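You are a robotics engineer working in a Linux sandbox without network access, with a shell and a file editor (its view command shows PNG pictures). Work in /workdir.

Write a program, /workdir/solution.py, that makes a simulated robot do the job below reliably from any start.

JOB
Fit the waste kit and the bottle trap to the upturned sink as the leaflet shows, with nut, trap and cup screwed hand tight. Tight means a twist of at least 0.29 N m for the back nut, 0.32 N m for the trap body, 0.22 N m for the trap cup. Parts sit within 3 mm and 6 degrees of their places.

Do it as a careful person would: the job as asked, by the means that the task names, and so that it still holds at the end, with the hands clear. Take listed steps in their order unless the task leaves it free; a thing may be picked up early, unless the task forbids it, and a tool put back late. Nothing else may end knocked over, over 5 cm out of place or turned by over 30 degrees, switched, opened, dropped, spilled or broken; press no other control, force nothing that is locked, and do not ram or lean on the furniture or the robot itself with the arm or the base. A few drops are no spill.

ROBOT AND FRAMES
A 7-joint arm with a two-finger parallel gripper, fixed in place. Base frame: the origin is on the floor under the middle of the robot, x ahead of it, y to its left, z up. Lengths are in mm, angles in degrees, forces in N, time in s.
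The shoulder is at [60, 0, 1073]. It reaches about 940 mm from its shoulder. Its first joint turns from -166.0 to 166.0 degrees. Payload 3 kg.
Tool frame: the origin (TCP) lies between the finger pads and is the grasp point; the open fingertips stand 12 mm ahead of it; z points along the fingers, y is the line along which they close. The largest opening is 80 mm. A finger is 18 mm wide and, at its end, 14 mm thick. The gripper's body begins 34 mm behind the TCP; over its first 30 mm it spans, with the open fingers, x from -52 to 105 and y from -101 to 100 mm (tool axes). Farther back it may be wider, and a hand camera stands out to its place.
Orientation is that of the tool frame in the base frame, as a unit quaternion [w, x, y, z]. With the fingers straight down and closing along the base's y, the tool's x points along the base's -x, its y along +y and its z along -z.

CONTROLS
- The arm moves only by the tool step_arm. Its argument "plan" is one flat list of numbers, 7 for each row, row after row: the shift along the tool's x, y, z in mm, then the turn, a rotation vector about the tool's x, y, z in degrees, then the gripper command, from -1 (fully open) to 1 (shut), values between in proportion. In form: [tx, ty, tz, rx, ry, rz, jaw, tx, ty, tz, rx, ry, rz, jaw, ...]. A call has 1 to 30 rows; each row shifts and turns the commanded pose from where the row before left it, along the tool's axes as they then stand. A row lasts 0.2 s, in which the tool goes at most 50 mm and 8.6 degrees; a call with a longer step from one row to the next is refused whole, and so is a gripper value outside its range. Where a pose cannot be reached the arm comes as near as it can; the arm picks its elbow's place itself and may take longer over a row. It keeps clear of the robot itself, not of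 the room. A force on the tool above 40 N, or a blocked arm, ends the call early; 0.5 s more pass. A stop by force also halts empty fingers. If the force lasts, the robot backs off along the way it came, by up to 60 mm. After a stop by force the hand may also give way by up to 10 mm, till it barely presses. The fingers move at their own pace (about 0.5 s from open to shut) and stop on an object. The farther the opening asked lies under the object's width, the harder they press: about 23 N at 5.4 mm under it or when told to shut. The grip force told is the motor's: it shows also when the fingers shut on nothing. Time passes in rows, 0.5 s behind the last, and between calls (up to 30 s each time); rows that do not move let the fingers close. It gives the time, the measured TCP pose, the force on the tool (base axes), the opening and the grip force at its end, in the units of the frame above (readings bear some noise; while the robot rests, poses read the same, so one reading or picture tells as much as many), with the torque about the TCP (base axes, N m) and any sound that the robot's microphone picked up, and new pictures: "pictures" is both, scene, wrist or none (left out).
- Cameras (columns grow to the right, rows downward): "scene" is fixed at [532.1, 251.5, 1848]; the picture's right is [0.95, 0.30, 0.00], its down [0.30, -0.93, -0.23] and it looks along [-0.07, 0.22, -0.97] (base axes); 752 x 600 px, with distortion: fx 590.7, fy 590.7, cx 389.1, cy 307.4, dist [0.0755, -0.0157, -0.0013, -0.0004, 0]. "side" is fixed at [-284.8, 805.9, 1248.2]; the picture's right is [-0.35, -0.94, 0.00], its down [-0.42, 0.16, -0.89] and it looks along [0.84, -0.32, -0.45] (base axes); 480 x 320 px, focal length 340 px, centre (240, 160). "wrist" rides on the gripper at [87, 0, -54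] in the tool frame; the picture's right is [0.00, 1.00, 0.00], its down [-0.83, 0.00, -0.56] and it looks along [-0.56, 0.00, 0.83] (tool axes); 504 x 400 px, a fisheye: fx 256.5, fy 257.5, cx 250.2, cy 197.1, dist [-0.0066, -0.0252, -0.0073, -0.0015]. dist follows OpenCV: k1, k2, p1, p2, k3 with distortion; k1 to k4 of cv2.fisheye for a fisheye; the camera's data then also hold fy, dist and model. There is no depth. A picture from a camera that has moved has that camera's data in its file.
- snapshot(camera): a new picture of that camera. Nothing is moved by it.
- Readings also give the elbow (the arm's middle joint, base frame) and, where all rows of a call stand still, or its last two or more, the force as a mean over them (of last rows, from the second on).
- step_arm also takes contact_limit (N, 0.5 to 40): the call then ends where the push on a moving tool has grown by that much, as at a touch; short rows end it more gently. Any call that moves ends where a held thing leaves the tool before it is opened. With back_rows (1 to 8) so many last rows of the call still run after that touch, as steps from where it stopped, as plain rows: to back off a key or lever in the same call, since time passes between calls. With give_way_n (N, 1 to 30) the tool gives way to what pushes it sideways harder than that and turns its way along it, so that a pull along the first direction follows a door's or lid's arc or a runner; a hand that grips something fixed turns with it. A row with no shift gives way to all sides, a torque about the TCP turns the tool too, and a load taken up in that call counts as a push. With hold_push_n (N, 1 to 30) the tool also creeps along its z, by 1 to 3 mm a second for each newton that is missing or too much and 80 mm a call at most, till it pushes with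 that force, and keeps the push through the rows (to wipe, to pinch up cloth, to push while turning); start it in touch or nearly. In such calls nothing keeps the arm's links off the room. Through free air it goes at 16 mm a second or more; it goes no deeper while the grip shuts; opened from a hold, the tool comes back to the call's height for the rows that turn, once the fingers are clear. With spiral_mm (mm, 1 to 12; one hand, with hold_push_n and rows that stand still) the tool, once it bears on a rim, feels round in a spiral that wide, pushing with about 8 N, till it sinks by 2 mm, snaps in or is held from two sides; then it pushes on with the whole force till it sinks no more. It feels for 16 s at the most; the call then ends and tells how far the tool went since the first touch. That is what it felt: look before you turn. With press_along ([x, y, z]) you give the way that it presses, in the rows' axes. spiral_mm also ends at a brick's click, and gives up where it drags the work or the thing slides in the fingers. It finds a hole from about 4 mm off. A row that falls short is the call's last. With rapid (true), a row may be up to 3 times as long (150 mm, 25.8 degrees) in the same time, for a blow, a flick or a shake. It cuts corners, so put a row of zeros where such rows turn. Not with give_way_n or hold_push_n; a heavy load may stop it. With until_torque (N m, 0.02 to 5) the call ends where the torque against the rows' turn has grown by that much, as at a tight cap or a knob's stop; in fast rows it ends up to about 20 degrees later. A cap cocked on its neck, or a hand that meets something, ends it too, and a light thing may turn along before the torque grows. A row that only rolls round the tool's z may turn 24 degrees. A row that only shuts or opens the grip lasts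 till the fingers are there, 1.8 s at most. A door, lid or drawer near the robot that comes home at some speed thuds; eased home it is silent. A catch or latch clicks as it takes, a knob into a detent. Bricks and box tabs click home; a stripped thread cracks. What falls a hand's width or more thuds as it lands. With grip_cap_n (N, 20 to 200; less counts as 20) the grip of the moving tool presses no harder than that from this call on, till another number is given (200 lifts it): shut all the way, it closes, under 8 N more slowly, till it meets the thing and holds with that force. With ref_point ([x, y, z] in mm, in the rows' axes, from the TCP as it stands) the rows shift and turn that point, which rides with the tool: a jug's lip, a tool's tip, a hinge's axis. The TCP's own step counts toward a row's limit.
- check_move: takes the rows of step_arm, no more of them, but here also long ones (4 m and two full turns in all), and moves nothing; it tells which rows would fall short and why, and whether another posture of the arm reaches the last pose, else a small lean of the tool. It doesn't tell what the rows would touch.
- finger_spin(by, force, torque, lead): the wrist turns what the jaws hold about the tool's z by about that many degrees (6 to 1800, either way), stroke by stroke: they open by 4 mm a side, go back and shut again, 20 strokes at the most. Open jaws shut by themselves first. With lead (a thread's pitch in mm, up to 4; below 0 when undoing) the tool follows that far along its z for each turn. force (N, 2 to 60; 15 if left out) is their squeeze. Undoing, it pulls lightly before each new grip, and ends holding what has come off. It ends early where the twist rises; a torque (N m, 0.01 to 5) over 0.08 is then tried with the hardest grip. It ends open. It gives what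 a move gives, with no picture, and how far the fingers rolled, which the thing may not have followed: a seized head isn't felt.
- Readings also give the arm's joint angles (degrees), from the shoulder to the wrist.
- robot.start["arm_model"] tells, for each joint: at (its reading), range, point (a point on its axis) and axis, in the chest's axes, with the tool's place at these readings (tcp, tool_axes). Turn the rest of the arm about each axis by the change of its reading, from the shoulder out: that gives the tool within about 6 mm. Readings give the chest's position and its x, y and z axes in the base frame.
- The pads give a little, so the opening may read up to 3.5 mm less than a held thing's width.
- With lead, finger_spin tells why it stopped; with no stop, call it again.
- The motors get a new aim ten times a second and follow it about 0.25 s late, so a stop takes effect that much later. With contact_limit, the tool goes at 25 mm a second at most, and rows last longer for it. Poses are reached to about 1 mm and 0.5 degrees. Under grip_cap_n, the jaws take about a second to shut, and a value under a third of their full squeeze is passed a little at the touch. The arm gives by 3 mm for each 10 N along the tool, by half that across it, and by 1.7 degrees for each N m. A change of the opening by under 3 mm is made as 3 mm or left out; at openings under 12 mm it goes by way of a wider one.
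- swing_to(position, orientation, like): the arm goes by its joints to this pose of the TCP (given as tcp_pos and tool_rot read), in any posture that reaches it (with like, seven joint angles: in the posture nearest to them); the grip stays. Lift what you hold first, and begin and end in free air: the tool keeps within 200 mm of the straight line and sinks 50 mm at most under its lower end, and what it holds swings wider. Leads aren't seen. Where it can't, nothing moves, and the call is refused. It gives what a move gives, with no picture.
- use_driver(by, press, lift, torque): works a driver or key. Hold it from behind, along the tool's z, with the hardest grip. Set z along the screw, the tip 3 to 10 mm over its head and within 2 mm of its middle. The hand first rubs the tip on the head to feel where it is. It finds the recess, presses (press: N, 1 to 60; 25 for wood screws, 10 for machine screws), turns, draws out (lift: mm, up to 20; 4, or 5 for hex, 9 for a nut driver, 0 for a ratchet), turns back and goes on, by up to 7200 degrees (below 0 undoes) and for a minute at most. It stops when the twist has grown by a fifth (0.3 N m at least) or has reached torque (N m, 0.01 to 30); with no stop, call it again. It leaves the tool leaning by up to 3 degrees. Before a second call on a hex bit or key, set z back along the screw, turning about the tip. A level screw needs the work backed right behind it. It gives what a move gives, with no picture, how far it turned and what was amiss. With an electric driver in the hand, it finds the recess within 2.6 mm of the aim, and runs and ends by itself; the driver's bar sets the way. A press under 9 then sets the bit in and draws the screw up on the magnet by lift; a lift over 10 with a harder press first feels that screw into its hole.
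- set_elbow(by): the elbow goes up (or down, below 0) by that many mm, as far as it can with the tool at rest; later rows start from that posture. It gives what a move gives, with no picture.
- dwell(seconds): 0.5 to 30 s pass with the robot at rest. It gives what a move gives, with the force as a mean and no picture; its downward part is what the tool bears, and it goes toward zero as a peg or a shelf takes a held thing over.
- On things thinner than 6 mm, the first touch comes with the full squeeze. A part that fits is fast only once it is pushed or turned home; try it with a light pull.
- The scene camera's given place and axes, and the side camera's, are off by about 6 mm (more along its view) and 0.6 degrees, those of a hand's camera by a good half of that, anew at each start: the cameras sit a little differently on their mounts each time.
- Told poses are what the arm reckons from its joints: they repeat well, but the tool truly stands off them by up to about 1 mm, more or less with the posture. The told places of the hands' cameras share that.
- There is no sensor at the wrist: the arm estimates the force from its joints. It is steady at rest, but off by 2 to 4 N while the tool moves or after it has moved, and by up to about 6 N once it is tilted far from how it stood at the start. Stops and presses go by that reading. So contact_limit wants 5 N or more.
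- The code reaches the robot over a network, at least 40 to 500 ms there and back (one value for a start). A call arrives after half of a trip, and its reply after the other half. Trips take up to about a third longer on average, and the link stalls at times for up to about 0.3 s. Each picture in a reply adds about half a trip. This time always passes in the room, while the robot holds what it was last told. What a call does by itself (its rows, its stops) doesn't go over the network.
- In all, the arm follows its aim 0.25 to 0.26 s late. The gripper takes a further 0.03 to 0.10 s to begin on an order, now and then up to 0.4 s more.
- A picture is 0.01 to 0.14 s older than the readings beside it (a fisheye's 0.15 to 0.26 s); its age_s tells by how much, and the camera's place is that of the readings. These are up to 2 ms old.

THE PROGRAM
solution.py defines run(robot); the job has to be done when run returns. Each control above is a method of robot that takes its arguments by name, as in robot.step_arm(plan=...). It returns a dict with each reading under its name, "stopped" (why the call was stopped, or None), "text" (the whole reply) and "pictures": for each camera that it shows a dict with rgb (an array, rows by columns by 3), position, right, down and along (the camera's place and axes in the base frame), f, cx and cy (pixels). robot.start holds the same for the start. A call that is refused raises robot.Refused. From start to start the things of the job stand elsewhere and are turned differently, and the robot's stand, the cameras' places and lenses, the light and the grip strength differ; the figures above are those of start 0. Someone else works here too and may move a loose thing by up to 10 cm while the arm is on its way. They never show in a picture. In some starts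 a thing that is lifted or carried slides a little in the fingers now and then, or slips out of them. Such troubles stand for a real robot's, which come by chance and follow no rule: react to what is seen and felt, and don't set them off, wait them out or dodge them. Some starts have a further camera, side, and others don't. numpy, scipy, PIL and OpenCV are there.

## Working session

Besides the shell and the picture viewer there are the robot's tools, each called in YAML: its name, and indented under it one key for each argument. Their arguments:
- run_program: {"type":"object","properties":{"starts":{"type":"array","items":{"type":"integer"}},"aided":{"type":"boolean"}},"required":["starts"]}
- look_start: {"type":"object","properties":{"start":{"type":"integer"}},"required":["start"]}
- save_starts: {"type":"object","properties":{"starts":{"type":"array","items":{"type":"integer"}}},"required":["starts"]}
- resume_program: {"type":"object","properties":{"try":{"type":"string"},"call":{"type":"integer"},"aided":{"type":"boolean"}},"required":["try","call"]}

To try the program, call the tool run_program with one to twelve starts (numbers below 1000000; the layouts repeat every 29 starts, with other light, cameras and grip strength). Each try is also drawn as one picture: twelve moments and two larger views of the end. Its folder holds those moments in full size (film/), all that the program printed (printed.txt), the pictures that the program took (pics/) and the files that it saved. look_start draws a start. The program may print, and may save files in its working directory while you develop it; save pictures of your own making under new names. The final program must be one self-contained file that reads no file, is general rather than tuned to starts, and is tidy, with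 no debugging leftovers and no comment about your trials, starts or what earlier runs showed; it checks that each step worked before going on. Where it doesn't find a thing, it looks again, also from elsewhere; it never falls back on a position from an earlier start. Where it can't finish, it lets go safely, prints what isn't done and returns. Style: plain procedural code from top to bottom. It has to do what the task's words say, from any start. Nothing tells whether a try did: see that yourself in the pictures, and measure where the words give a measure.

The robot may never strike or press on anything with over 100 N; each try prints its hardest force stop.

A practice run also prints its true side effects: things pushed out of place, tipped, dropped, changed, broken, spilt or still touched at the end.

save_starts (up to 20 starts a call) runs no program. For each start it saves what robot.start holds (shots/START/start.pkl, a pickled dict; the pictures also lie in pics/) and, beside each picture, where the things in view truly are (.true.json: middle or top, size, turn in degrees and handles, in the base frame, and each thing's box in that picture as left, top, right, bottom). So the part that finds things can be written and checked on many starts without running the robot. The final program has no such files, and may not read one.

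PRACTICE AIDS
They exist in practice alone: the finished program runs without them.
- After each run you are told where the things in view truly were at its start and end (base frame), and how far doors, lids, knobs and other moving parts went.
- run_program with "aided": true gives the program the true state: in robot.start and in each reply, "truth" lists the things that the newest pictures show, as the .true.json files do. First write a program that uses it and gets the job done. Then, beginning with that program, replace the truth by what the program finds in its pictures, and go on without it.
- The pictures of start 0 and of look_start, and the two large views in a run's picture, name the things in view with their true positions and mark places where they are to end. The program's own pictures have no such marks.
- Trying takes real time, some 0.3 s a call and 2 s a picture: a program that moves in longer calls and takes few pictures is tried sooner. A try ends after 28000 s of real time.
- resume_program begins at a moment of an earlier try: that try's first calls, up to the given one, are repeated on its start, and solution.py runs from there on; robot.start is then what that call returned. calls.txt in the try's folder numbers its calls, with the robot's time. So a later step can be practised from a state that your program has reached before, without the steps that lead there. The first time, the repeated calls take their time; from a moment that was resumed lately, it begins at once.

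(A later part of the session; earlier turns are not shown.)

```bash
cd /workdir && cat src/p2*
```

```text
# ---------------------------------------------------------------- reach and clearance

def learn_arm(start):
    model, chest, axes = start['arm_model'], np.array(start['chest position']), np.array(start['chest axes'])
    S['zero'], S['range'] = np.array(model['at']), np.array(model['range']).T
    S['axes'], S['points'] = unit(np.array(model['axis']) @ axes), np.array(model['point']) @ axes + chest
    S['flange'] = frame(Rot.from_matrix((np.array(model['tool_axes']) @ axes).T).as_matrix(), model['tcp'] @ axes + chest)


def forward(Q):
    """The tool's poses, the joints' axes and the joints' points in the postures Q."""
    R, t = np.tile(np.eye(3), (len(Q), 1, 1)), np.zeros((len(Q), 3))
    axes, points = [], []
    for axis, point, angle in zip(S['axes'], S['points'], np.radians(Q - S['zero']).T):
        axes.append(R @ axis)
        points.append(R @ point + t)
        K = np.cross(np.eye(3), axis)
        R = R @ (np.eye(3) + np.sin(angle)[:, None, None] * K + (1 - np.cos(angle))[:, None, None] * (K @ K))
        t = points[-1] - R @ point
    return frame(R, t) @ S['flange'], np.stack(axes, 1), np.stack(points, 1)


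def postures(T):
    """Elbow-up postures for the tool poses T, and by how many degrees each stays inside the useful joint ranges."""
    goal, along = T[:, :3, 3], T[:, :3, 2]
    wrist = goal - 200 * along - S['points'][0]
    Q = np.tile([0.0, 35, 0, 95, 0, 65, 0], (len(T), 1))
    Q[:, 0] = np.degrees(np.arctan2(wrist[:, 1], wrist[:, 0]))
    ease = np.array([1, 1, 0.3, 1, 1, 1])
    for _ in range(22):
        F, axes, points = forward(Q)
        miss = np.c_[goal - F[:, :3, 3], 300 * (along - F[:, :3, 2])]
        J = np.concatenate([np.cross(axes, F[:, None, :3, 3] - points), 300 * np.cross(axes, F[:, None, :3, 2])], 2)
        J = J[:, :6] * ease[:, None]
        step = np.degrees(np.linalg.solve(J @ J.swapaxes(1, 2) + 200 * np.eye(6), J @ miss[..., None])[..., 0]) * ease
        Q[:, :6] += step / np.maximum(1, np.abs(step).max(1, keepdims=True) / 20)
    roll = np.degrees(np.arctan2((T[:, :3, 0] * F[:, :3, 1]).sum(1), (T[:, :3, 0] * F[:, :3, 0]).sum(1)))
    low, high = S['range'] + [[0, 0, 0, 30, 0, 0, 10], [0, 0, 0, -10, 0, -4, -10]]
    middle = (low[6] + high[6]) / 2
    Q[:, 6] = wrap(roll - middle) + middle
    return Q, np.where(norm(miss, axis=1) < 2, np.minimum(Q - low, high - Q).min(1), -99)


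def pieces(name, T):
    """A part's pieces as solids: pose, half sizes and corner radius."""
    for F, profile in SHAPE[name]:
        r, z = np.array(profile).T
        yield T @ F @ shift(z=(z.max() + z.min()) / 2), (r.max(), r.max(), np.ptp(z) / 2), r.max()


def fixtures():
    """The table, the board with its rails, the sink with its pipe, and the leaflet, as solids."""
    board, sink, leaflet = S['board'], S['sink'], S['leaflet']
    rails = [(board @ shift(u, v + side, 4), (33, 3, 4), 0) for u, v in RAILS.values() for side in (-17, 17)]
    return [(board @ shift(0, 200, -62), (800, 420, 50), 0),
            (board @ shift(z=-6), (440, 160, 6), 0),
            (sink @ shift(z=-99), (186, 114, 2), 10),
            (sink @ shift(z=-50), (163, 91, 50), 35),
            (sink @ shift(z=33), (24, 24, 34), 24),
            (sink @ shift(110, 0, 16), (80, 17, 17), 0),
            (sink @ shift(178, 0, -30), (15, 13, 55), 0),
            (leaflet @ shift(0, 150, -60), (215, 150, 62), 0), *rails]


def solids(skip=None):
    """All that the arm and its load must keep clear of."""
    return S['fixtures'] + [solid for name, T in S['at'].items() if name != skip for solid in pieces(name, T)]


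def gaps(P, things):
    """How far each of the points is from the nearest of the solids."""
    best = np.full(P.shape[:-1], np.inf)
    for T, half, r in things:
        q = np.abs((P - T[:3, 3]) @ T[:3, :3]) - half
        x, y, z = q[..., 0] + r, q[..., 1] + r, q[..., 2]
        side = np.hypot(np.maximum(x, 0), np.maximum(y, 0)) + np.minimum(np.maximum(x, y), 0) - r
        best = np.minimum(best, np.hypot(np.maximum(side, 0), np.maximum(z, 0)) + np.minimum(np.maximum(side, z), 0))
    return best


def hand_balls(opening):
    """Balls (x, y, z, radius) in the tool frame that cover the fingers, the hand and its camera, with their margins."""
    half = opening / 2
    balls = [(x, s * (half + y), z, r) for s in (1, -1) for x in (-9, 0, 9)
             for y, z, r in ((0, 12, 0), (14, 12, 0), (0, 0, 0), (15, -2, 1), (19, -14, 3), (24, -28, 4))]
    balls += [(x, y, z, 5) for y in np.linspace(-101, 101, 11) for x, z in ((-24, -34), (0, -34), (24, -34), (-32, -75), (32, -75))]
    balls += [(x, y, z, 6) for y in (-25, 25) for x, z in ((-50, -45), (62, -38), (102, -40), (105, -85))]
    balls += [(0, y, -105, 42) for y in (-65, 65)] + [(0, 0, z, 66) for z in (-135, -200, -250)] + [(70, 0, -110, 40)]
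    return np.array(balls, float)


def hull(name):
    """Points on a part's rims, in its own frame."""
    return np.vstack([apply(F, circle(r, z, 12)[0]) for F, profile in SHAPE[name] for r, z in dict.fromkeys(profile)])


def clearance(T, Q, opening, things, tips=1):
    """The least gap between the arm and the solids, for each of the tool poses T with its posture.

    The gaps at the fingers' ends count tips times.
    """
    balls, points = hand_balls(opening), forward(Q)[2]
    forearm = np.stack([points[:, 4] + k * (points[:, 3] - points[:, 4]) for k in (0, 0.25, 0.5, 1)], 1)
    room = gaps(np.concatenate([apply(T, balls[:, :3]), forearm], 1), things) - np.r_[balls[:, 3], 85, 90, 85, 85]
    return (room * np.r_[np.where(balls[:, 2] > -5, tips, 1), 1, 1, 1, 1]).min(1)


# ---------------------------------------------------------------- moving

SHORT = 'the arm fell short'


def note(reply):
    w, x, y, z = reply['tool_rot']
    S['reply'], S['opening'] = reply, reply['gripper_width']
    S['tool'] = frame(Rot.from_quat([x, y, z, w]).as_matrix(), reply['tcp_pos'])
    return reply


def step(rows, **options):
    plan = [float(x) for row in rows for x in (*row, S['jaw'])]
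    return note(S['robot'].step_arm(plan=plan, **options))


def jaws(opening):
    S['jaw'] = 1 - opening / 40
    step([np.zeros(6)])


def follow(poses, mm=30, degrees=7, **options):
    """Moves the tool in straight lines through the poses. Tells why it stopped on the way, or None."""
    rows, ends, A = [], [], S['tool']
    for B in poses:
        D = inv(A) @ B
        d = np.r_[D[:3, 3], np.degrees(Rot.from_matrix(D[:3, :3]).as_rotvec())]
        n = int(max(norm(d[:3]) / mm, norm(d[3:]) / degrees)) + 1
        for i in range(n):
            rows.append(np.r_[d[:3] @ nudge(d * i / n)[:3, :3], d[3:]] / n)
            ends.append(A @ nudge(d * (i + 1) / n))
        A = B
    for i in range(0, len(rows), 30):
        if step(rows[i:i + 30], **options)['stopped']:
            return S['reply']['stopped']
        distance, angle = apart(S['tool'], ends[:i + 30][-1])
        if distance > 6 or angle > 4:
            return SHORT
    return None


def move(*poses, **options):
    why = follow(poses, **options)
    if why:
        raise RuntimeError(why)


def settle(T):
    """Takes out the last millimetre of a move in free air."""
    for _ in range(3):
        distance, angle = apart(S['tool'], T)
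        if distance > 0.45 or angle > 0.5:
            move(T, mm=10)


def raised(T, height):
    """The pose T brought up to that height, and drawn in a little where the arm is stretched."""
    up = max(0, height - T[2, 3])
    out = (T[:3, 3] - S['points'][0]) * [1, 1, 0]
    return shifted(T, np.r_[[0, 0, up] - unit(out) * np.clip(norm(out) - 740, 0, 0.3 * up), 0, 0, 0])


def route(goal):
    """The lowest way to a pose that clears all things: up, across by the joints, and down."""
    name, now = S['held'], np.array(S['reply']['joint angles'])
    for height in range(int(min(S['tool'][2, 3], goal[2, 3])), 1300, 25):
        ends = np.array([raised(S['tool'], height), raised(goal, height)])
        a, b = postures(ends)[0]
        a[6] = now[6] + wrap(a[6] - now[6])
        distance = apart(*ends)[0]
        Q = np.linspace(a, b, int(max(distance / 20, np.abs(b - a).max() / 6)) + 2)
        way = forward(Q)[0]
        way[[0, -1]] = ends
        things = solids(name) + [(shift(z=BOARD), (2000, 2000, 75), 0)] * int(distance > 60)  # loose parts may stand anywhere
        room = clearance(way, Q, S['opening'], things)
        if name:
            room = np.minimum(room, gaps(apply(way @ S['grip'], hull(name)), things).min(1))
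        if room.min() > 18 or (distance < 60 and room.min() > min(room[0], room[-1]) - 2 > 3):
            break
    last = np.linspace(way[-1], goal, int(apart(way[-1], goal)[0] / 15) + 2)
    return [*way, *last[1:]]


def travel(goal):
    """Goes to a pose in free air, and keeps the elbow up."""
    why = follow(route(goal))
    if why == SHORT or abs(S['reply']['joint angles'][2]) > 20 > lean(goal) and not why:
        note(S['robot'].set_elbow(by=100))
    if why == SHORT:
        why = follow(route(goal))
    if why:
        raise RuntimeError(why)
```

```bash
cd /workdir && cat src/p4*
```

```text
# ---------------------------------------------------------------- finding the things

SCENE_SLACK, WRIST_SLACK = [5, 5, 8, 0.6, 0.6, 0.6], [4, 4, 4, 0.4, 0.4, 0.4]  # how far a camera may sit off its told pose


def look(name='wrist'):
    reply = step([np.zeros(6)], pictures=name)
    return view_of(reply['pictures'][name], (S['tool'], S['opening']) if name == 'wrist' else None)


def near_side():
    return 1 if S['reply']['joint angles'][0] > 40 else -1


def park(side):
    """Swings the arm off the table, to its left (1) or right (-1)."""
    travel(shift(*S['points'][0][:2], 1150) @ turn('z', 40 + 75 * side) @ shift(430) @ turn('z', 180) @ DOWN)


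def look_from_above(side):
    park(side)
    return look('scene')


def look_around(target, count, name=None, least=140):
    """Points the hand's camera at the target from so many sides, and gives the pictures."""
    ways = np.array([(a, b, d) for a in range(0, 360, 15) for b in (0, 15, 30) for d in least + np.array([0, 30, 60, 100, 140])])
    poses = np.array([shift(*target) @ turn('z', a) @ turn('y', b) @ DOWN @ shift(0.56 * d - 87, 0, 54 - 0.83 * d) for a, b, d in ways])
    Q, margin = postures(poses)
    sight = target + np.linspace(0.3, 1, 8)[:, None] * (apply(poses, np.array([[87, 0, -54]])) - target)
    cost = ways[:, 1] / 15 + ways[:, 2] / 60 + np.maximum(0, 25 - gaps(sight, solids(name)).min(1)) / 6
    cost[(margin < 5) | (clearance(poses, Q, 80, solids()) < 20) | (poses[:, 2, 3] < SINK_TOP + 15)] = np.inf
    if np.isinf(cost.min()):
        raise RuntimeError('the camera cannot be brought there')
    views = []
    for _ in range(count):
        i = (cost + np.abs(Q - S['reply']['joint angles']).max(1) / 120).argmin()
        travel(poses[i])
        views.append(look())
        cost += 4 * np.maximum(0, np.cos(np.radians(ways[:, 0] - ways[i, 0])))
    return views


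def find_flat(shape, poses, v, area, half, pitch, gap, slack):
    """The best fit of a large shape in the scene picture."""
    found = search(shape, poses, v, area, half, pitch, gap=2 * gap, count=6)
    return best(fit(shape, T, [v], slack, gap=gap) for _, T in found)


def find_bench(v):
    """Finds the board, the sink and the leaflet in the scene picture. Tells whether all three are clear in it."""
    eye, along = v['told'][:3, 3], v['told'][:3, 2]
    middle, level = shift(*eye + along * (BOARD - eye[2]) / along[2]), (9, 9, 0.1, 0.01, 0.01, 2)
    S.pop('sink', None)
    a, board = find_flat(PLANK, [turn('z', a) for a in np.arange(-135, 45, 1.5)], v, middle, (350, 350), 7, 10, level)
    a, board = fit(PLANK, board, [v], (30, 30, 0.1, 0.01, 0.01, 5), mount=SCENE_SLACK, gap=10)
    poses = [shift(z=SINK_TOP - BOARD) @ turn('z', a) for a in range(0, 360, 3)]
    b, S['sink'] = find_flat(SINK, poses, v, board, (200, 80), 3, 4, level)
    poses = [shift(z=TABLE - BOARD) @ turn('z', a) @ turn('x', 62) for a in range(-36, 37, 2)]
    c, S['leaflet'] = find_flat(SHEET, poses, v, board @ shift(0, 270), (250, 130), 5, 6, (9, 9, 0.1, 1, 1, 2))
    S['board'] = board
    S['fixtures'] = fixtures()
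    return min(a, b, c) > 0.4


def stack():
    """The tail with the parts fitted so far, as one shape in the sink's frame."""
    return TAIL + [piece for name, T in S['fitted'].items() for piece in moved(SHAPE[name], T)]


def calibrate(views, scene):
    """Finds the tail in the hand's pictures, and with it how both cameras sit on their mounts."""
    shape = stack()
    seen = [fit(shape, search(shape, [EYE], v, S['sink'], (30, 30), 1, gap=3)[0][1], [v], (3, 3, 6, 0.1, 0.1, 0.01))[1] for v in views]
    A = np.vstack([np.c_[np.eye(3)[:, :2], -v['told'][:3, :3]] for v in views])
    x = np.linalg.lstsq(A, np.concatenate([T[:3, 3] - [0, 0, SINK_TOP] for T in seen]), rcond=None)[0]
    S['off']['wrist'][:3] = x[2:]
    sink = frame(S['sink'][:3, :3], [*x[:2], SINK_TOP])
    share, sink = fit(shape + PAD, sink, views, (3, 3, 0.2, 0.01, 0.01, 1), (5, 4, 3, 2, 2, 1.5), mount=WRIST_SLACK)
    for key in ('board', 'leaflet', 'sink'):
        S[key] = sink @ inv(S['sink']) @ S[key]
    S['fixtures'] = fixtures()
    bench = moved(PLANK, S['board']) + moved(SINK, S['sink'])
    fit(bench, EYE, [scene], [0.001] * 6, FAR, mount=SCENE_SLACK, gap=6)
    return share > 0.5


def rests(name, pace):
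    """The ways in which a part lies on a level top, at headings so many degrees apart."""
    r, z = np.array(SHAPE[name][0][1]).T
    ways = [shift(z=z.max())]
    if name in (BODY, CUP):
        ways.append(shift(z=z.max()) @ DOWN)
    if name in (TUBE, CUP):
        ways.append(shift(z=r.max()) @ turn('x', 90))
    if name == BODY:
        ways += [shift(z=29) @ turn('y', 7) @ turn('x', a) for a in (86.5, -86.5)]
    return np.array([turn('z', a) @ T for T in ways for a in (range(0, 360, pace) if name in KEYED or lean(T) > 1 else [0])])


def judge(name, T, views, slack, others, reaches=FAR):
    """Fits a part to the pictures. Gives how well its outline and colour are borne out there, and its pose."""
    share, T = fit(SHAPE[name], T, views, slack, reaches, others)
    alike = [0]
    for v in views:
        W = apply(T, skin(SHAPE[name], apply(inv(T), camera(v)[:3, 3]), 4))
        if len(W):
            alike += list(sample(likeness(v, name), project(v, W)[None])[0][unhidden(v, W, others)])
    sunk = gaps(apply(T, hull(name)), S['fixtures'][:1]).min() < -4
    return share * np.mean(alike) ** 0.5 * (0.5 if sunk else 1), T


def best_fit(name, starts, views, others):
    """The best fit of a part from any of the starts, also with those tipped and turned."""
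    jolts = [EYE] + [turn(axis, a) for axis in 'xy' for a in (-20, 20)]
    T = best(judge(name, T @ jolt, views, (6, 6, 6, 12, 12, 8), others) for T in starts for jolt in jolts)[1]
    jolts = [turn(axis, a) for axis in 'xy' for a in (-8, 8)] + [turn('z', a) for a in range(0, 360, 15 if name in KEYED else 360)]
    return best(judge(name, T @ jolt, views, (4, 4, 4, 8, 8, 8), others, NEAR) for jolt in jolts)


def neighbours(name, T):
    """The other parts that stand near enough to hide some of this one."""
    return [(SHAPE[other], U) for other, U in S['at'].items() if other != name and apart(T, U)[0] < 150]


def vacant(name, T):
    """Whether no other thing takes up that place."""
    return gaps(T[None, :3, 3] + [0, 0, 5], solids(name))[0] > 0


def candidates(name, v):
    """The likeliest places of a part in a picture of the whole bench: on the table, the board or the sink."""
    found = (search(SHAPE[name], rests(name, 15), v, S['board'] @ shift(0, 50, -3), (620, 250), 2.5, name, gap=5, count=60)
             + search(SHAPE[name], rests(name, 30), v, S['sink'], (130, 70), 2.5, name, gap=5))
    places = []
    for score, T in sorted(found, key=lambda f: -f[0]):
        on_tail = norm(T[:2, 3] - S['sink'][:2, 3]) < 45
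        if score > 0.35 and vacant(name, T) and not on_tail and all(apart(T, U)[0] > 40 for U in places):
            places.append(T)
    return places[:3]


def guesses(name):
    """Where a part may be: where it was seen last, then what new pictures from more and more places suggest."""
    yield from [S['at'].pop(name)] if name in S['at'] else candidates(name, S['scene'])
    S['scene'] = look_from_above(near_side())
    yield from candidates(name, S['scene'])
    for u in (-300, 300, 0):
        yield from candidates(name, look_around(apply(S['board'], np.array([u, 0, 0])), 1, least=330)[0])


def locate(name):
    """Finds a loose part and measures its pose from close by."""
    for guess in guesses(name):
        views, others = look_around(guess[:3, 3], 2, name), neighbours(name, guess)
        floor = SINK_TOP if guess[2, 3] > SINK_TOP else BOARD + (4 if name in RINGS else -3)
        area = frame(S['board'][:3, :3], [*guess[:2, 3], floor])
        starts = [T for _, T in search(SHAPE[name], rests(name, 15), views[0], area, (30, 30), 1.5, name, gap=4)]
        quality, T = best_fit(name, starts + [guess], views, others)
        if quality > 0.48 and vacant(name, T):
            if lean(T) < 7:
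                level = shift(*T[:3, 3]) @ turn('z', heading(T if name in KEYED else area)) @ (EYE if T[2, 2] > 0 else DOWN)
                T = fit(SHAPE[name], level, views, (3, 3, 3, 0.01, 0.01, 3), (4, 3, 2, 1.5), others)[1]
            S['at'][name] = T
            return
    raise RuntimeError(f'the {name} is not to be found')


def survey():
    """Finds the bench and all the parts."""
    for side in (near_side(), -near_side()):
        S['scene'] = look_from_above(side)
        if find_bench(S['scene']) and calibrate(look_around(S['sink'][:3, 3] + [0, 0, 45], 4), S['scene']):
            break
    else:
        raise RuntimeError('the sink is not to be found')
    for name in PARTS:
        locate(name)
```

```bash
cd /workdir && cat src/p5*
```

```text
# ---------------------------------------------------------------- choosing a grasp

WIDTH = dict(zip(PARTS, (6.6, 60.4, 6.4, 61, 52.6, 32.2, 3.8, 61.3)))  # the opening with the part in the grip
# A grip: the end of the part that faces the hand, the TCP's offset from the axis, and how far down the fingers go.
GRIPS = {name: [(EYE, radius, -5), (EYE, -radius, -5)] for name, radius in zip(RINGS, (27.3, 27.3, 29))}
GRIPS.update({COLLAR: [(EYE, 0, -6)], NUT: [(EYE, 0, -5)], TUBE: [(EYE, 0, 24)],
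              BODY: [(EYE, 0, 33.5), (DOWN, 0, 25)], CUP: [(EYE, 0, -4), (DOWN, 0, 2)]})


def gape(name):
    """The opening with which the fingers pass a part."""
    return WIDTH[name] + (16 if name in RINGS else 12)


def grasps(name):
    """The tool poses, in the part's frame, in which the hand touches it with its pads alone, and a cost for each."""
    G, cost = [], []
    for end, side, floor in GRIPS[name]:
        for tilt in np.arange(-30, 31, 7.5) if side else np.arange(-90, 91, 7.5):
            c, s = np.cos(np.radians(tilt)), np.sin(np.radians(tilt))
            height = floor + 12 * c + 9 * abs(s)
            g = shift(height * s / c if side else 6 * s * abs(s), side, height) @ turn('y', tilt) @ DOWN
            G += [end @ turn('z', a) @ g for a in range(0, 360, 15)]
            cost += [abs(tilt) / 45] * 24
    G, cost = np.concatenate([G, G @ shift(z=-3)]), np.concatenate([cost, np.add(cost, 2.5)])  # also with the very tips
    if name not in RINGS:
        barrel, *branches = pieces(name, EYE)
        for opening, things, least in ((gape(name), [barrel], 0.5), (WIDTH[name], branches, 2.5), (gape(name), branches, 2.5)):
            balls = hand_balls(opening)
            cost[(gaps(apply(G, balls[:, :3]), things) - balls[:, 3]).min(1) < least] = np.inf
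    return G[cost < np.inf], cost[cost < np.inf]


def effort(name, poses, G):
    """For each pose of the part and each grasp: the cost of taking or leaving it so, infinite if the arm cannot."""
    tools = (shift(z=2) @ poses[:, None] @ G).reshape(-1, 4, 4)
    cost = np.where(tools[:, 2, 2] < 0.1, lean(tools) / 60, np.inf)
    for back in (0, 20, 50):
        ok = cost < np.inf
        if ok.any():
            T = tools[ok] @ shift(z=-back)
            Q, margin = postures(T)
            room = clearance(T, Q, gape(name), solids(name), tips=3)
            cost[ok] += np.where((margin > 2) & (room > 3), np.maximum(0, 12 - room) / 3 + np.maximum(0, 15 - margin) / 12, np.inf)
    return cost.reshape(len(poses), len(G))


def stack_top(name):
    """How high the tail and the fitted parts stand over the sink's top, before this part goes on."""
    return max([67] + [SEAT[other] + half_height(other) for other in PARTS[:PARTS.index(name)]])


def half_height(name):
    return hull(name)[:, 2].max()


def hover_costs(name, G):
    """The poses of a part just over the stack, and for each with each grasp the cost of holding it there."""
    headings = [0] if name in KEYED else range(0, 360, 30)
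    poses = np.array([S['sink'] @ shift(z=stack_top(name) + half_height(name) + 20) @ turn('z', a) for a in headings])
    Q, margin = postures((poses[:, None] @ G).reshape(-1, 4, 4))
    cost = np.where(margin > 3, np.maximum(0, 30 - margin) / 15 + np.abs(Q[:, 6] + 60) / 150, np.inf)
    return poses, cost.reshape(len(poses), len(G))


def fitting_costs(name, G):
    """For each grasp: the cost of fitting the part with it, infinite if it does not serve for that."""
    tilt, askew = np.degrees(np.arccos(np.clip(-G[:, 2, 2], -1, 1))), np.degrees(np.arcsin(np.minimum(np.abs(G[:, 0, 1]), 1)))
    ok = tilt < (1 if name in (BODY, TUBE) else 16)
    if name in KEYED:
        ok &= askew < 31 if name == COLLAR else askew > 89
    cost = np.full(len(G), np.inf)
    cost[ok] = hover_costs(name, G[ok])[1].min(0) + tilt[ok] / 8 + (askew[ok] / 30 if name == COLLAR else 0)
    return cost


def free_poses(name):
    """Poses in which a part can be put down on the roomiest spots of the board."""
    things = solids(name)[2:]
    spots = apply(S['board'], np.mgrid[-400:401:20, -120:121:20, :1].reshape(3, -1).T)
    merit = np.minimum(gaps(spots, things), 110) - np.maximum(0, np.abs(norm((spots - S['points'][0])[:, :2], axis=1) - 600) - 130)
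    poses = []
    for _ in range(7):
        spot = spots[merit.argmax()]
        merit[norm(spots - spot, axis=1) < 75] = -np.inf
        poses += list(frame(S['board'][:3, :3], spot) @ rests(name, 30))
    P = apply(np.array(poses), hull(name))
    low, outside = P[..., 2] < BOARD + 8, (np.abs(apply(inv(S['board']), P)[..., :2]) > (436, 156)).any(-1)
    return np.array(poses)[(gaps(P, things).min(1) > 10) & ~(low & outside).any(1)]


def plan(name):
    """Chooses a grasp. Gives the part's pose, the grasp, and where to put the part down for a better one, if need be."""
    G, cost = grasps(name)
    T = S['at'][name]
    frames = np.array([T] if name in (BODY, CUP) else [T, T @ DOWN])
    take = effort(name, frames, G)
    frames, take, fitting = frames[take.argmin(0)], take.min(0) + cost, fitting_costs(name, G)
    i = (take + fitting).argmin()
    if take[i] + fitting[i] < 14:
        return frames[i], G[i], None
    poses, first = free_poses(name), np.argsort(take)[:80]
    if len(poses):
        price = np.where((np.abs(G[:, 2, 2]) < 0.01) & (G[:, 2, 3] > 0), 25, fitting)  # a level grasp at the top can stand it up
        onward = (effort(name, poses, G[price < np.inf]) + price[price < np.inf]).min(1)
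        edge = np.maximum(0, -60 - (inv(S['board']) @ poses)[:, 1, 3])  # the table ends beside the board's near side
        onward += edge / 40 + norm(poses[:, :3, 3] - T[:3, 3], axis=1) / 300
        total = take[first] + effort(name, poses, G[first]) + onward[:, None]
        p, k = np.unravel_index(total.argmin(), total.shape)
        if total[p, k] + 4 < take[i] + fitting[i]:
            return frames[first[k]], G[first[k]], poses[p]
    if take[i] + fitting[i] == np.inf:
        raise RuntimeError(f'the {name} cannot be grasped where it lies')
    return frames[i], G[i], None
```

```bash
cd /workdir && cat src/p6*
```

```text
# ---------------------------------------------------------------- handling a part

def load():
    """The pose of the held part."""
    return S['tool'] @ S['grip']


def check_grip():
    """Makes sure that the part is still in the fingers, and measures how it sits there.

    Gives the picture and the share of the part's outline that was found in it.
    """
    name, v = S['held'], look()
    if abs(S['opening'] - WIDTH[name]) > 2.5:
        raise RuntimeError(f'the {name} is not in the fingers')
    share, T = fit(SHAPE[name], load(), [v], (0.7, 0.7, 0.7, 3, 3, 3))
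    slid = S['grip']
    for mm, reaches in ((6, FAR), (2.5, NEAR)):
        jolts = [shift(x, 0, z) @ turn('y', 2 * a) for x in (0, mm, -mm) for z in (0, mm, -mm) for a in (0, mm, -mm)]
        better, U = best(fit(SHAPE[name], S['tool'] @ jolt @ slid, [v], (3, 3, 3, 4, 4, 4), reaches) for jolt in jolts)
        slid = inv(S['tool']) @ U
    if better > share + 0.1:
        share, T = better, U
    if share > 0.35:
        S['grip'] = inv(S['tool']) @ T
    return v, share


def creep(goal, force=7):
    """Moves the tool slowly towards a pose until it touches something. Gives how far it still has to go."""
    why = follow([goal], mm=4, contact_limit=force)
    if why and 'as much as was asked' not in why:
        raise RuntimeError(why)
    return apart(S['tool'], goal)[0] if why else 0


def grip(name, T):
    """Shuts the fingers on the part at T and lifts it a little."""
    jaws(0)
    S['held'], S['grip'] = name, inv(S['tool']) @ T
    move(shift(z=25) @ S['tool'], mm=8)
    check_grip()


def take(name, T, g):
    """Takes the loose part at T with the grasp g, after a last look at it."""
    jaws(gape(name))
    travel(T @ g @ shift(z=-45))
    share, seen = fit(SHAPE[name], T, [look()], (2, 2, 0.5, 0.5, 0.5, 1), NEAR, neighbours(name, T))
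    if share < 0.42 or apart(T, seen)[0] > 5:
        raise RuntimeError(f'the {name} is no longer where it was')
    goal = seen @ g
    move(goal @ shift(z=-35), mm=10)
    left = creep(goal)
    if left > 5:
        raise RuntimeError(f'something is in the way to the {name}')
    if left:
        move(S['tool'] @ shift(z=-0.7))
    else:
        settle(goal)
    S['taken'] = S['tool']
    grip(name, seen)


def let_go():
    name, S['held'] = S['held'], None
    S['at'][name] = load()
    jaws(WIDTH[name] + 11)


def put_down(goal):
    """Lowers the held part till it stands, with the tool about at the goal, and draws the hand back."""
    move(shift(z=15) @ goal, mm=8)
    creep(shift(z=-6) @ goal, 6)
    let_go()
    move(S['tool'] @ shift(z=-50), mm=15)


def fetch(name):
    """Takes the part with a grasp that serves to fit it; if there is none, it first puts the part down another way."""
    for _ in range(6):
        T, g, spot = plan(name)
        take(name, T, g)
        if spot is None:
            return
        travel(shift(z=30) @ spot @ inv(S['grip']))
        check_grip()
        put_down(spot @ inv(S['grip']))
        locate(name)
    raise RuntimeError(f'the {name} cannot be brought into a good grasp')


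def recover():
    """After a mishap: lays a held part back where it came from, and draws the open hand back."""
    if S['held'] and S['opening'] > 1.5:
        follow([shift(z=15 if S['tool'][2, 3] < SINK_TOP else 70) @ S['tool']], mm=10)
        travel(shift(z=30) @ S['taken'])
        put_down(S['taken'])
    else:
        if S['held']:
            let_go()
        follow([S['tool'] @ shift(z=-45)], mm=10)


# ---------------------------------------------------------------- fitting a part

ENTRY = {COLLAR: 31, NUT: 51, BODY: 101, TUBE: 136.5, CUP: 163}  # where a part's middle is when it is to be let go, pushed or turned
THREAD = {NUT: (2.3, 0.35, 0.45), BODY: (2.3, 0.38, 0.5), CUP: (2.7, 0.3, 0.38)}  # the pitch; the twists (N m) to seat and to tighten


def on_sink(T):
    return inv(S['sink']) @ T


def find_stack(shape, views, others):
    """Measures the sink's place anew, as it shifts a little under the work."""
    share, sink = fit(shape, S['sink'], views, (3, 3, 0.1, 0.01, 0.01, 0.7), others=others)
    if share < 0.4:
        raise RuntimeError('the sink is no longer where it was')
    S['sink'] = sink
    S['fixtures'] = fixtures()


def line_up(name):
    """Brings the held part over the stack, in line with it, and gives the tool's pose there."""
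    poses, cost = hover_costs(name, inv(S['grip'])[None])
    pose = on_sink(poses[cost.argmin()])
    for _ in range(4):
        hover = S['sink'] @ pose @ inv(S['grip'])
        travel(shift(*unit(hover[:3, 0] * [1, 1, 0]) * -45) @ hover)
        v, share = check_grip()
        find_stack(stack(), [v], [(SHAPE[name], load())])
        before = S['grip']
        hover = S['sink'] @ pose @ inv(before)
        if share < 0.42 or lean(hover) > 25:
            break
        move(hover, mm=15)
        check_grip()
        distance, angle = apart(before, S['grip'])
        if distance < 1.5 and angle < 3:
            S['grip'] = before
            return hover
    raise RuntimeError(f'the {name} has slid in the fingers')


def drop_on(name, hover):
    """Lets a ring fall over the stack from as low as the inner finger allows."""
    tips = apply(hover, np.array([(x, 0, 12) for x in (-9, 9)]))[:, 2].min()
    goal = shift(z=SINK_TOP + stack_top(name) + 2 - tips) @ hover
    move(goal, mm=8)
    settle(goal)
    let_go()


def lower_on(name, hover):
    """Lowers the part over the stack, and feels round for the way in where it meets a rim."""
    start, end = -15, ENTRY[name] - (0 if name == COLLAR else 6) - on_sink(hover @ S['grip'])[2, 3]
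    for r, a in [(0, 0)] + [(r, a) for r in (1.2, 2.4) for a in (0, 120, 240, 60, 180, 300)]:
        x, y = r * np.cos(np.radians(a)), r * np.sin(np.radians(a))
        move(shift(x, y, start) @ hover, mm=8)
        settle(shift(x, y, start) @ hover)
        creep(shift(x, y, end) @ hover, 6)
        if on_sink(load())[2, 3] < ENTRY[name] + 4:
            return
        start = S['tool'][2, 3] - hover[2, 3] + 4
    raise RuntimeError(f'the {name} does not go on')


def on_axis(height, way):
    """The tool's pose on the stack's axis, straight down, so high over the sink's top, with its x at that heading."""
    return shift(*S['sink'][:2, 3], SINK_TOP + height) @ turn('z', way) @ DOWN


def grip_height(name, T):
    """How high over the sink's top the TCP holds the part that is at T on the stack."""
    return max(T[2, 3] + GRIPS[name][0][2] + 12, stack_top(name) - 30)


def spin(name, by, torque):
    """Turns the part between the fingers. Tells whether it stopped at that twist."""
    why = note(S['robot'].finger_spin(by=by, force=20, torque=torque, lead=np.sign(by) * THREAD[name][0]))['stopped']
    S['jaw'] = 1 - min(S['opening'], 80) / 40
    if why and by > 0 and 'torque asked' not in why:
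        raise RuntimeError(why)
    return bool(why)


def screw(name):
    """Screws home the part between the fingers, and tightens it."""
    stops = 0
    for _ in range(5):
        stops = stops + 1 if spin(name, 800, THREAD[name][1]) else 0
        if stops and (spin(name, 60, THREAD[name][2]) or stops > 1):
            S['tight'].add(name)
            return
    raise RuntimeError(f'the {name} does not take on its thread')


def rise(name):
    """Draws the open hand up off the stack."""
    move(shift(z=max(15, SINK_TOP + stack_top(name) + 30 - S['tool'][2, 3])) @ S['tool'], mm=15)


def set_on(name):
    """Puts the held part on the stack and brings it home."""
    hover = line_up(name)
    if name in RINGS:
        drop_on(name, hover)
    else:
        lower_on(name, hover)
    if name == TUBE:
        step([np.zeros(6)] * 10, hold_push_n=24)
    if name in (COLLAR, TUBE):
        let_go()
    if name in THREAD:
        goal = on_axis(grip_height(name, on_sink(load())), heading(S['tool']))
        distance, angle = apart(S['tool'], goal)
        if distance > 2 or angle > 2.5:
            let_go()
            move(goal, mm=5)
            settle(goal)
        S['at'][name], S['held'] = load(), None
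        screw(name)
    rise(name)


def inspect(name):
    """Looks at the stack from three sides. Gives the part's pose on it, in the sink's frame, or None if it is not there."""
    seat = S['sink'] @ shift(z=SEAT[name])
    views = look_around(seat[:3, 3] + [0, 0, half_height(name)], 3)
    find_stack(stack() + PAD, views, [(SHAPE[name], seat)])
    others = [(stack(), S['sink'])]
    starts = [S['sink'] @ shift(z=z) for z in np.arange(SEAT[name], stack_top(name) + half_height(name) + 3, 5)]
    quality, T = best(judge(name, T, views, (2, 2, 3, 3, 3, 3), others, NEAR) for T in starts)
    if quality < 0.5 or not seated(name, on_sink(T)):
        quality, T = best([(quality, T), best_fit(name, starts[::2], views, others)])
    return on_sink(T) if quality > 0.4 else None


def seated(name, T):
    """Whether a part at T in the sink's frame is in its place."""
    aligned = name not in KEYED or abs(heading(T)) < 5
    return norm(T[:2, 3]) < 2.5 and abs(T[2, 3] - SEAT[name]) < 2.8 and lean(T) < 4.5 and aligned


# ---------------------------------------------------------------- mending

def come_down(name, height, way, opening, force=7):
    """Comes down on the stack's axis with the fingers so far apart, to that height or a touch. Gives what is left to go."""
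    poses = np.array([on_axis(height, way), on_axis(height, way + 180)])
    goal = poses[np.abs(postures(poses)[0][:, 6] + 60).argmin()]
    over = shift(z=max(SINK_TOP + stack_top(name), apply(S['at'][name], hull(name))[:, 2].max()) + 20 - goal[2, 3]) @ goal
    travel(over)
    jaws(opening)
    settle(over)
    return creep(goal, force)


def comb(name, T):
    """Centres a ring that hangs on the stack, and strokes it down."""
    (inner, _), (outer, _) = SHAPE[name][0][1][:2]
    x, y = T[:2, 3] + 20 * T[:2, 2] * np.sign(T[2, 2])
    way = heading(S['sink']) + np.degrees(np.arctan2(y, x)) + 90
    come_down(name, grip_height(name, T) - 0.3 * lean(T), way, 80)
    jaws(2 * outer)
    jaws(2 * outer + 10)
    rise(name)
    come_down(name, grip_height(name, shift(z=SEAT[name] + 8)), way, 2 * inner + 2)


def mend(name, T):
    """Puts right a part that is on the stack at T, but not in its place or not tight."""
    if name in RINGS:
        comb(name, T)
    elif name == TUBE:
        come_down(name, SEAT[TUBE] + half_height(TUBE) + 4, heading(S['sink']) + 90, 20, 36)
    else:
        if come_down(name, grip_height(name, T), heading(S['sink'] @ T) + (90 if name == BODY else 0), 80) > 3:
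            raise RuntimeError(f'the fingers do not get round the {name}')
        if name in THREAD and name not in S['tight'] and T[2, 3] < ENTRY[name] + 3 and lean(T) < 5:
            screw(name)
        else:
            lift_off(name, T)
            return set_on(name)
    rise(name)


def lift_off(name, T):
    """Takes the part between the fingers off the stack again, and unscrews it first if need be."""
    if name in S['tight']:
        S['tight'].remove(name)
        any(spin(name, -800, 0.7) for _ in range(3))
        T = on_sink(S['tool'] @ DOWN @ shift(z=-GRIPS[name][0][2] - 12))
    grip(name, S['sink'] @ T)
    if name == BODY:
        S['grip'] = inv(S['tool']) @ best_fit(name, [load() @ turn('z', a) for a in range(0, 360, 45)], [look()], ())[1]


# ---------------------------------------------------------------- the job

def install(name):
    """Fits one part. After a mishap it looks where the parts are now, and goes on from there."""
    T = None
    for attempt in range(5):
        try:
            if T is None:
                for other in PARTS[PARTS.index(name):] if attempt else ():
                    locate(other)
                fetch(name)
                set_on(name)
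            else:
                mend(name, T)
        except (RuntimeError, S['robot'].Refused) as why:
            print(f'{name}: {why}')
            recover()
        T = inspect(name)
        if T is not None:
            S['at'][name] = S['sink'] @ T
            if seated(name, T) and (name in S['tight'] or name not in THREAD):
                S['fitted'][name] = shift(z=SEAT[name]) @ turn('z', heading(T))
                return
    raise RuntimeError(f'the {name} could not be fitted')


def run(robot):
    S.update(robot=robot, jaw=-1, held=None, at={}, fitted={}, tight=set(), fixtures=[], off={'wrist': np.zeros(6), 'scene': np.zeros(6)})
    learn_arm(robot.start)
    note(robot.start)
    try:
        survey()
        for name in PARTS:
            install(name)
        park(near_side())
    except (RuntimeError, robot.Refused) as why:
        print(f'Stopped: {why}. Not fitted:', ', '.join(name for name in PARTS if name not in S['fitted']) or 'nothing')
```

```bash
cd /workdir && cat src/p3*
```

```text
# ---------------------------------------------------------------- cameras

def view_of(picture, hand=None):
    """A picture with its camera's told pose; a wrist picture also keeps the tool's pose and the opening."""
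    img = cv2.GaussianBlur(picture['rgb'].astype(np.float32), (0, 0), 0.7)
    told = frame(np.array([picture['right'], picture['down'], picture['along']], float).T, picture['position'])
    return dict(picture, img=img, log=np.log(img + 12), told=told, hand=hand, name='wrist' if hand else 'scene')


def camera(v):
    return v['told'] @ nudge(S['off'][v['name']])


def project(v, P, C=None):
    C = camera(v) if C is None else C
    X = (P - C[:3, 3]) @ C[:3, :3]
    k = v.get('dist', [0] * 5)
    if v.get('model') == 'fisheye':
        r = np.hypot(X[..., 0], X[..., 1]) + 1e-9
        a = np.minimum(np.arctan2(r, X[..., 2]), 1.35)
        s = a * np.polyval([k[3], k[2], k[1], k[0], 1], a * a) / r
        x, y = X[..., 0] * s, X[..., 1] * s
    else:
        x, y = (np.clip(X[..., i] / np.maximum(X[..., 2], 1), -1.2, 1.2) for i in (0, 1))
        r2 = x * x + y * y
        s = np.polyval([k[4], k[1], k[0], 1], r2)
        x, y = x * s + 2 * k[2] * x * y + k[3] * (r2 + 2 * x * x), y * s + k[2] * (r2 + 2 * y * y) + 2 * k[3] * x * y
    return np.stack([v['f'] * x + v['cx'], v.get('fy', v['f']) * y + v['cy']], -1)


def sample(img, uv):
    uv = uv.astype(np.float32)
    return cv2.remap(img, uv[..., 0], uv[..., 1], cv2.INTER_LINEAR, borderMode=cv2.BORDER_REPLICATE)


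def through(P, eye, low, high):
    """Which of the lines from the points P to the eye pass through the box."""
    with np.errstate(all='ignore'):
        a, b = (low - P) / (eye - P), (high - P) / (eye - P)
    near, far = np.minimum(a, b).max(-1), np.maximum(a, b).min(-1)
    return (near < far) & (far > 0) & (near < 1)


def in_sight(v, W):
    """Which of the points W are in the picture, and neither behind the hand nor behind the sink's bowl."""
    uv, eye = project(v, W), camera(v)[:3, 3]
    ok = ((uv > 4) & (uv < np.array(v['img'].shape[1::-1]) - 5)).all(-1)
    boxes = [(S['sink'], (-140, -78, -96), (140, 78, -6))] if 'sink' in S else []
    if v['hand']:
        tool, half = v['hand'][0], v['hand'][1] / 2
        ok &= norm(uv - [v['cx'], v['cy']], axis=-1) < 240
        boxes += [(tool, (-35, -102, -100), (22, 102, -33))]
        for side in (tool, tool @ turn('z', 180)):
            boxes += [(side, (-11, half - 1.5, -14), (11, half + 17, 14)), (side, (-13, half + 2, -36), (13, half + 30, -8))]
    for T, low, high in boxes:
        ok &= ~through(apply(inv(T), W), apply(inv(T), eye), np.array(low), np.array(high))
    return ok


# ---------------------------------------------------------------- outlines

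NEAR, FAR = (8, 6, 4, 3, 2, 1.5), (12, 9, 6, 4, 3, 2, 1.5)  # how far (pixels) a fit looks for edges, round by round


def hidden(shape, P, eye):
    """Which of the points P the shape hides from the eye (all in the shape's frame)."""
    out = np.zeros(len(P), bool)
    for F, profile in shape:
        if F is None:
            continue
        A, D = apply(inv(F), P), unit(eye - P) @ F[:3, :3]
        (x, y, z), (dx, dy, dz) = A.T[..., None], D.T[..., None]
        (r0, z0), (r1, z1) = np.array(profile[:-1], float).T, np.array(profile[1:], float).T
        with np.errstate(all='ignore'):
            t = (z0 - z) / dz
            r = np.hypot(x + t * dx, y + t * dy)
            hit = (z0 == z1) & (t > 0.8) & ((r - r0) * (r - r1) < 0)
            k = (r1 - r0) / (z1 - z0)
            r = r0 + k * (z - z0) - 0.05
            a, b = dx * dx + dy * dy - (k * dz) ** 2, x * dx + y * dy - r * k * dz
            root = np.sqrt(b * b - a * (x * x + y * y - r * r))
            for t in ((root - b) / a, (-root - b) / a):
                hit |= (t > 0.8) & ((z + t * dz - z0) * (z + t * dz - z1) < 0)
        out |= hit.any(1)
    return out


def circle(r, z, gap):
    a = np.linspace(0, 2 * np.pi, max(1, int(2 * np.pi * r / gap)), endpoint=False)
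    return np.c_[r * np.cos(a), r * np.sin(a), z + 0 * a], np.c_[-np.sin(a), np.cos(a), 0 * a]


def line(ends, gap):
    a, b = np.array(ends, float)
    n = int(norm(b - a) / gap + 0.5)
    return a + (np.arange(n)[:, None] + 0.5) / max(n, 1) * (b - a), np.tile(unit(b - a), (n, 1))


def outline(shape, eye, gap):
    """Points on the shape's edges that are seen from the eye, with their directions (all in the shape's frame)."""
    out = []
    for F, profile in shape:
        if F is None:
            out.append(line(profile, gap))
            continue
        x, y, height = apply(inv(F), eye)
        edges = [circle(r, z, gap) for r, z in dict.fromkeys(profile) if r > 0]
        for (r0, z0), (r1, z1) in zip(profile[:-1], profile[1:]):
            c = (r0 + (r1 - r0) / (z1 - z0) * (height - z0)) / (np.hypot(x, y) + 1e-9) if z1 > z0 else 2
            if abs(c) < 1:
                for a in np.arctan2(y, x) + np.array([1, -1]) * np.arccos(c):
                    edges.append(line([(r * np.cos(a), r * np.sin(a), z) for r, z in ((r0, z0), (r1, z1))], gap))
        out += [(apply(F, P), D @ F[:3, :3].T) for P, D in edges]
    P, D = (np.vstack(x) for x in zip(*out))
    keep = ~hidden(shape, P, eye)
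    return P[keep], D[keep]


def skin(shape, eye, gap):
    """Points on the shape's outer faces that are seen from the eye (all in the shape's frame)."""
    P = np.vstack([apply(F, circle(r, z, gap)[0]) for F, profile in shape for a, b in zip(profile[:-1], profile[1:]) if b[1] >= a[1]
                   for r, z, _ in line([(*a, 0), (*b, 0)], min(gap, 0.01 + np.hypot(b[0] - a[0], b[1] - a[1])))[0]])
    return P[~hidden(shape, P, eye)]


def unhidden(v, W, others):
    """Which of the points W the picture shows, with the other shapes at their poses."""
    ok, eye = in_sight(v, W), camera(v)[:3, 3]
    for shape, T in others:
        ok &= ~hidden(shape, apply(inv(T), W), apply(inv(T), eye))
    return ok


def edges_near(v, W, D, reach):
    """For points W with directions D: the pixel of the best edge across each, the way across, and its strength."""
    uv = project(v, W)
    along = unit(project(v, W + 0.5 * D) - uv)
    across = along[:, ::-1] * [1, -1]
    s = np.arange(-reach - 1.0, reach + 1.01, 0.5)
    path = uv[:, None] + s[None, :, None] * across[:, None]
    colours = sum(sample(v['img'], path + k * along[:, None]) for k in (-1.2, 0, 1.2)) / 3
    slope = norm(colours[:, 2:] - colours[:, :-2], axis=2)
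    s, a, b, c = s[2:-2], slope[:, :-2], slope[:, 1:-1], slope[:, 2:]
    merit = np.sqrt(b) * (b >= a) * (b > c) * np.exp(-(s / reach) ** 2)
    i, j = np.arange(len(W)), merit.argmax(1)
    a, b, c, found = a[i, j], b[i, j], c[i, j], merit[i, j] > 0
    at = s[j] + 0.25 * (a - c) / np.minimum(a - 2 * b + c, -1e-6)
    return uv + np.where(found, at, 0)[:, None] * across, across, b * found


def fit(shape, T, views, slack, reaches=NEAR, others=(), mount=None, gap=3):
    """Draws the shape's outline onto the edges in the pictures. Gives the share of the outline found, and its pose.

    slack tells how far the pose may be off; with mount, the camera's own pose is corrected too, within that slack.
    """
    name, share = views[0]['name'], 0
    sigma = np.r_[slack, mount or []]
    total = np.r_[np.zeros(6), S['off'][name] if mount else []]
    for reach in reaches:
        rows = []
        for v in views:
            C = camera(v)
            P, D = outline(shape, apply(inv(T), C[:3, 3]), gap)
            ok = unhidden(v, apply(T, P), others)
            if ok.sum() < 8:
                continue
            W, D = apply(T, P[ok]), D[ok] @ T[:3, :3].T
            goal, across, strength = edges_near(v, W, D, reach)
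            uv = project(v, W, C)
            pull = ((project(v, W + 0.01 * np.eye(3)[:, None], C) - uv) * across).sum(2).T / 0.01
            J = [pull, np.radians(np.cross(W - T[:3, 3], pull))]
            if mount:
                J += [-pull @ C[:3, :3], -np.radians(np.cross(W - C[:3, 3], pull)) @ C[:3, :3]]
            rows.append(np.c_[np.hstack(J), ((goal - uv) * across).sum(1), strength])
        if not rows:
            return 0, T
        rows = np.vstack(rows)
        J, miss, strength = rows[:, :-2], rows[:, -2], rows[:, -1]
        d = np.zeros(len(sigma))
        for _ in range(6):
            w = 0.5 * np.clip((strength - 4) / 20, 0, 1) / (1 + ((miss - J @ d) / (0.35 * reach)) ** 2) ** 2
            d = np.linalg.solve(J.T @ (J * w[:, None]) + np.diag(sigma ** -2.0), J.T @ (w * miss) - total / sigma ** 2)
        total += d
        T = shifted(T, d[:6])
        if mount:
            S['off'][name] = total[6:].copy()
        share = np.mean((strength > 6) & (np.abs(miss - J @ d) < 1))
    return share, T


def best(fits):
    return max(fits, key=lambda f: f[0])


# ---------------------------------------------------------------- colours and search

def tints(v):
    """Each pixel's red over green, green over blue and brightness, as logarithms, taken against the board's wood."""
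    if 'tints' not in v:
        W = apply(S['board'], np.mgrid[-430:431:8, -150:151:8, :1].reshape(3, -1).T)
        W = W[in_sight(v, W) & (np.abs(apply(inv(S['sink']), W)[:, :2]) > (195, 122)).any(1)]
        tint = v['log'] @ np.float32([[1, 0, 0], [-1, 1, 1], [0, -1, 0]])
        weights = norm(W - camera(v)[:3, 3], axis=1) ** -2.0
        if len(W) > 20 and not S['held']:
            wood = sample(tint, project(v, W)[None])[0]
            S['wood', v['name']] = np.quantile(wood, 0.5, axis=0, weights=weights, method='inverted_cdf')
        v['tints'] = tint - S['wood', v['name']]
    return v['tints']


def likeness(v, name):
    """How well each pixel has the part's colour, from 0 to 1."""
    if name not in v:
        low, high = np.float32(COLOUR[name]).T
        off = np.maximum(np.maximum(low - tints(v), tints(v) - high), 0) / np.float32([0.06, 0.06, 0.15])
        v[name] = np.exp(-(off ** 2).sum(2))
    return v[name]


def layer(v, W, pitch, name):
    """The picture as it falls on the level grid W: how sharp an edge runs in each of eight directions, and the likeness."""
    uv = project(v, W)
    blur = 0.4 * norm(uv[len(uv) // 2, uv.shape[1] // 2] - uv[len(uv) // 2 - 1, uv.shape[1] // 2])
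    flat = sample(cv2.GaussianBlur(v['log'], (0, 0), max(blur, 0.1)), uv)
    gx, gy = (cv2.Sobel(flat, -1, *d) / 4 for d in ((0, 1), (1, 0)))
    c, s = (gx * gx - gy * gy).sum(2), (2 * gx * gy).sum(2)
    m = np.hypot(c, s) + 1e-9
    out = [cv2.dilate(np.maximum(c * np.cos(a) + s * np.sin(a), 0) ** 2 / m / (m + 0.05), np.ones((3, 3)))
           for a in np.float32(np.arange(8) * np.pi / 4)]
    out.append(sample(likeness(v, name), uv) if name else 0 * m)
    return np.float32(out) * in_sight(v, W)


def search(shape, poses, v, area, half, pitch, name=None, gap=6, count=4):
    """Slides the shape, in each of the poses, over the level area. Gives the best places with their scores.

    The poses stand about the area's origin, and half gives the area's half sizes.
    """
    eye = apply(inv(area), camera(v)[:3, 3])
    size = 2 * np.ceil(np.array(half) / pitch).astype(int) + 1
    rim = int((norm(outline(shape, np.array([1e3, 1e3, 1e3]), 20)[0], axis=1).max() + 30) / pitch)
    corner = -pitch * (size // 2 + rim)
    grid = np.moveaxis(np.indices(size + 2 * rim), 0, 2) * pitch + corner
    tiles = [np.linspace(0, n, int(n * pitch / (0.4 * eye[2])) + 2).astype(int) for n in size]
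    layers, found = {}, []
    for i0, i1, j0, j1 in [(*a, *b) for a in zip(tiles[0][:-1], tiles[0][1:]) for b in zip(tiles[1][:-1], tiles[1][1:])]:
        cell = np.array([i0 + i1, j0 + j1]) // 2
        for pose in poses:
            T = shift(*(cell - size // 2) * pitch) @ pose
            P, D = outline(shape, apply(inv(T), eye), gap)
            n = len(P)
            P = apply(T, np.vstack([P, skin(shape, apply(inv(T), eye), 2 * gap)]) if name else P)
            ray, z = (P - eye) / (P - eye)[:, 2:], np.round(P[:, 2] / (5 * pitch)) * 5 * pitch
            D = D @ T[:3, :3].T
            D = D - D[:, 2:] * ray[:n]
            kinds = np.r_[(np.round(np.arctan2(D[:, 1], D[:, 0]) * 8 / np.pi).astype(int) + 4) % 8, np.full(len(P) - n, 8)]
            cells = np.round(((P + (z - P[:, 2])[:, None] * ray)[:, :2] - corner) / pitch).astype(int) - cell
            sums = np.zeros((2, i1 - i0, j1 - j0), np.float32)
            for (i, j), height, kind in zip(np.clip(cells, 0, 2 * rim), z, kinds):
                if height not in layers:
                    layers[height] = layer(v, apply(area, np.dstack([grid, np.full(grid.shape[:2], height)])), pitch, name)
                sums[kind // 8] += layers[height][kind, i + i0:i + i1, j + j0:j + j1]
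            score = sums[0] / n * (sums[1] / max(1, len(P) - n) if name else 1)
            for _ in range(2):
                i, j = np.unravel_index(score.argmax(), score.shape)
                found.append((score[i, j], area @ shift(*(np.array([i0 + i, j0 + j]) - size // 2) * pitch) @ pose))
                score[max(0, i - 10):i + 11, max(0, j - 10):j + 11] = 0
    kept = []
    for score, T in sorted(found, key=lambda f: -f[0]):
        if len(kept) < count and all((np.array(apart(T, U)) > (15, 25)).any() for _, U in kept):
            kept.append((score, T))
    return kept
```

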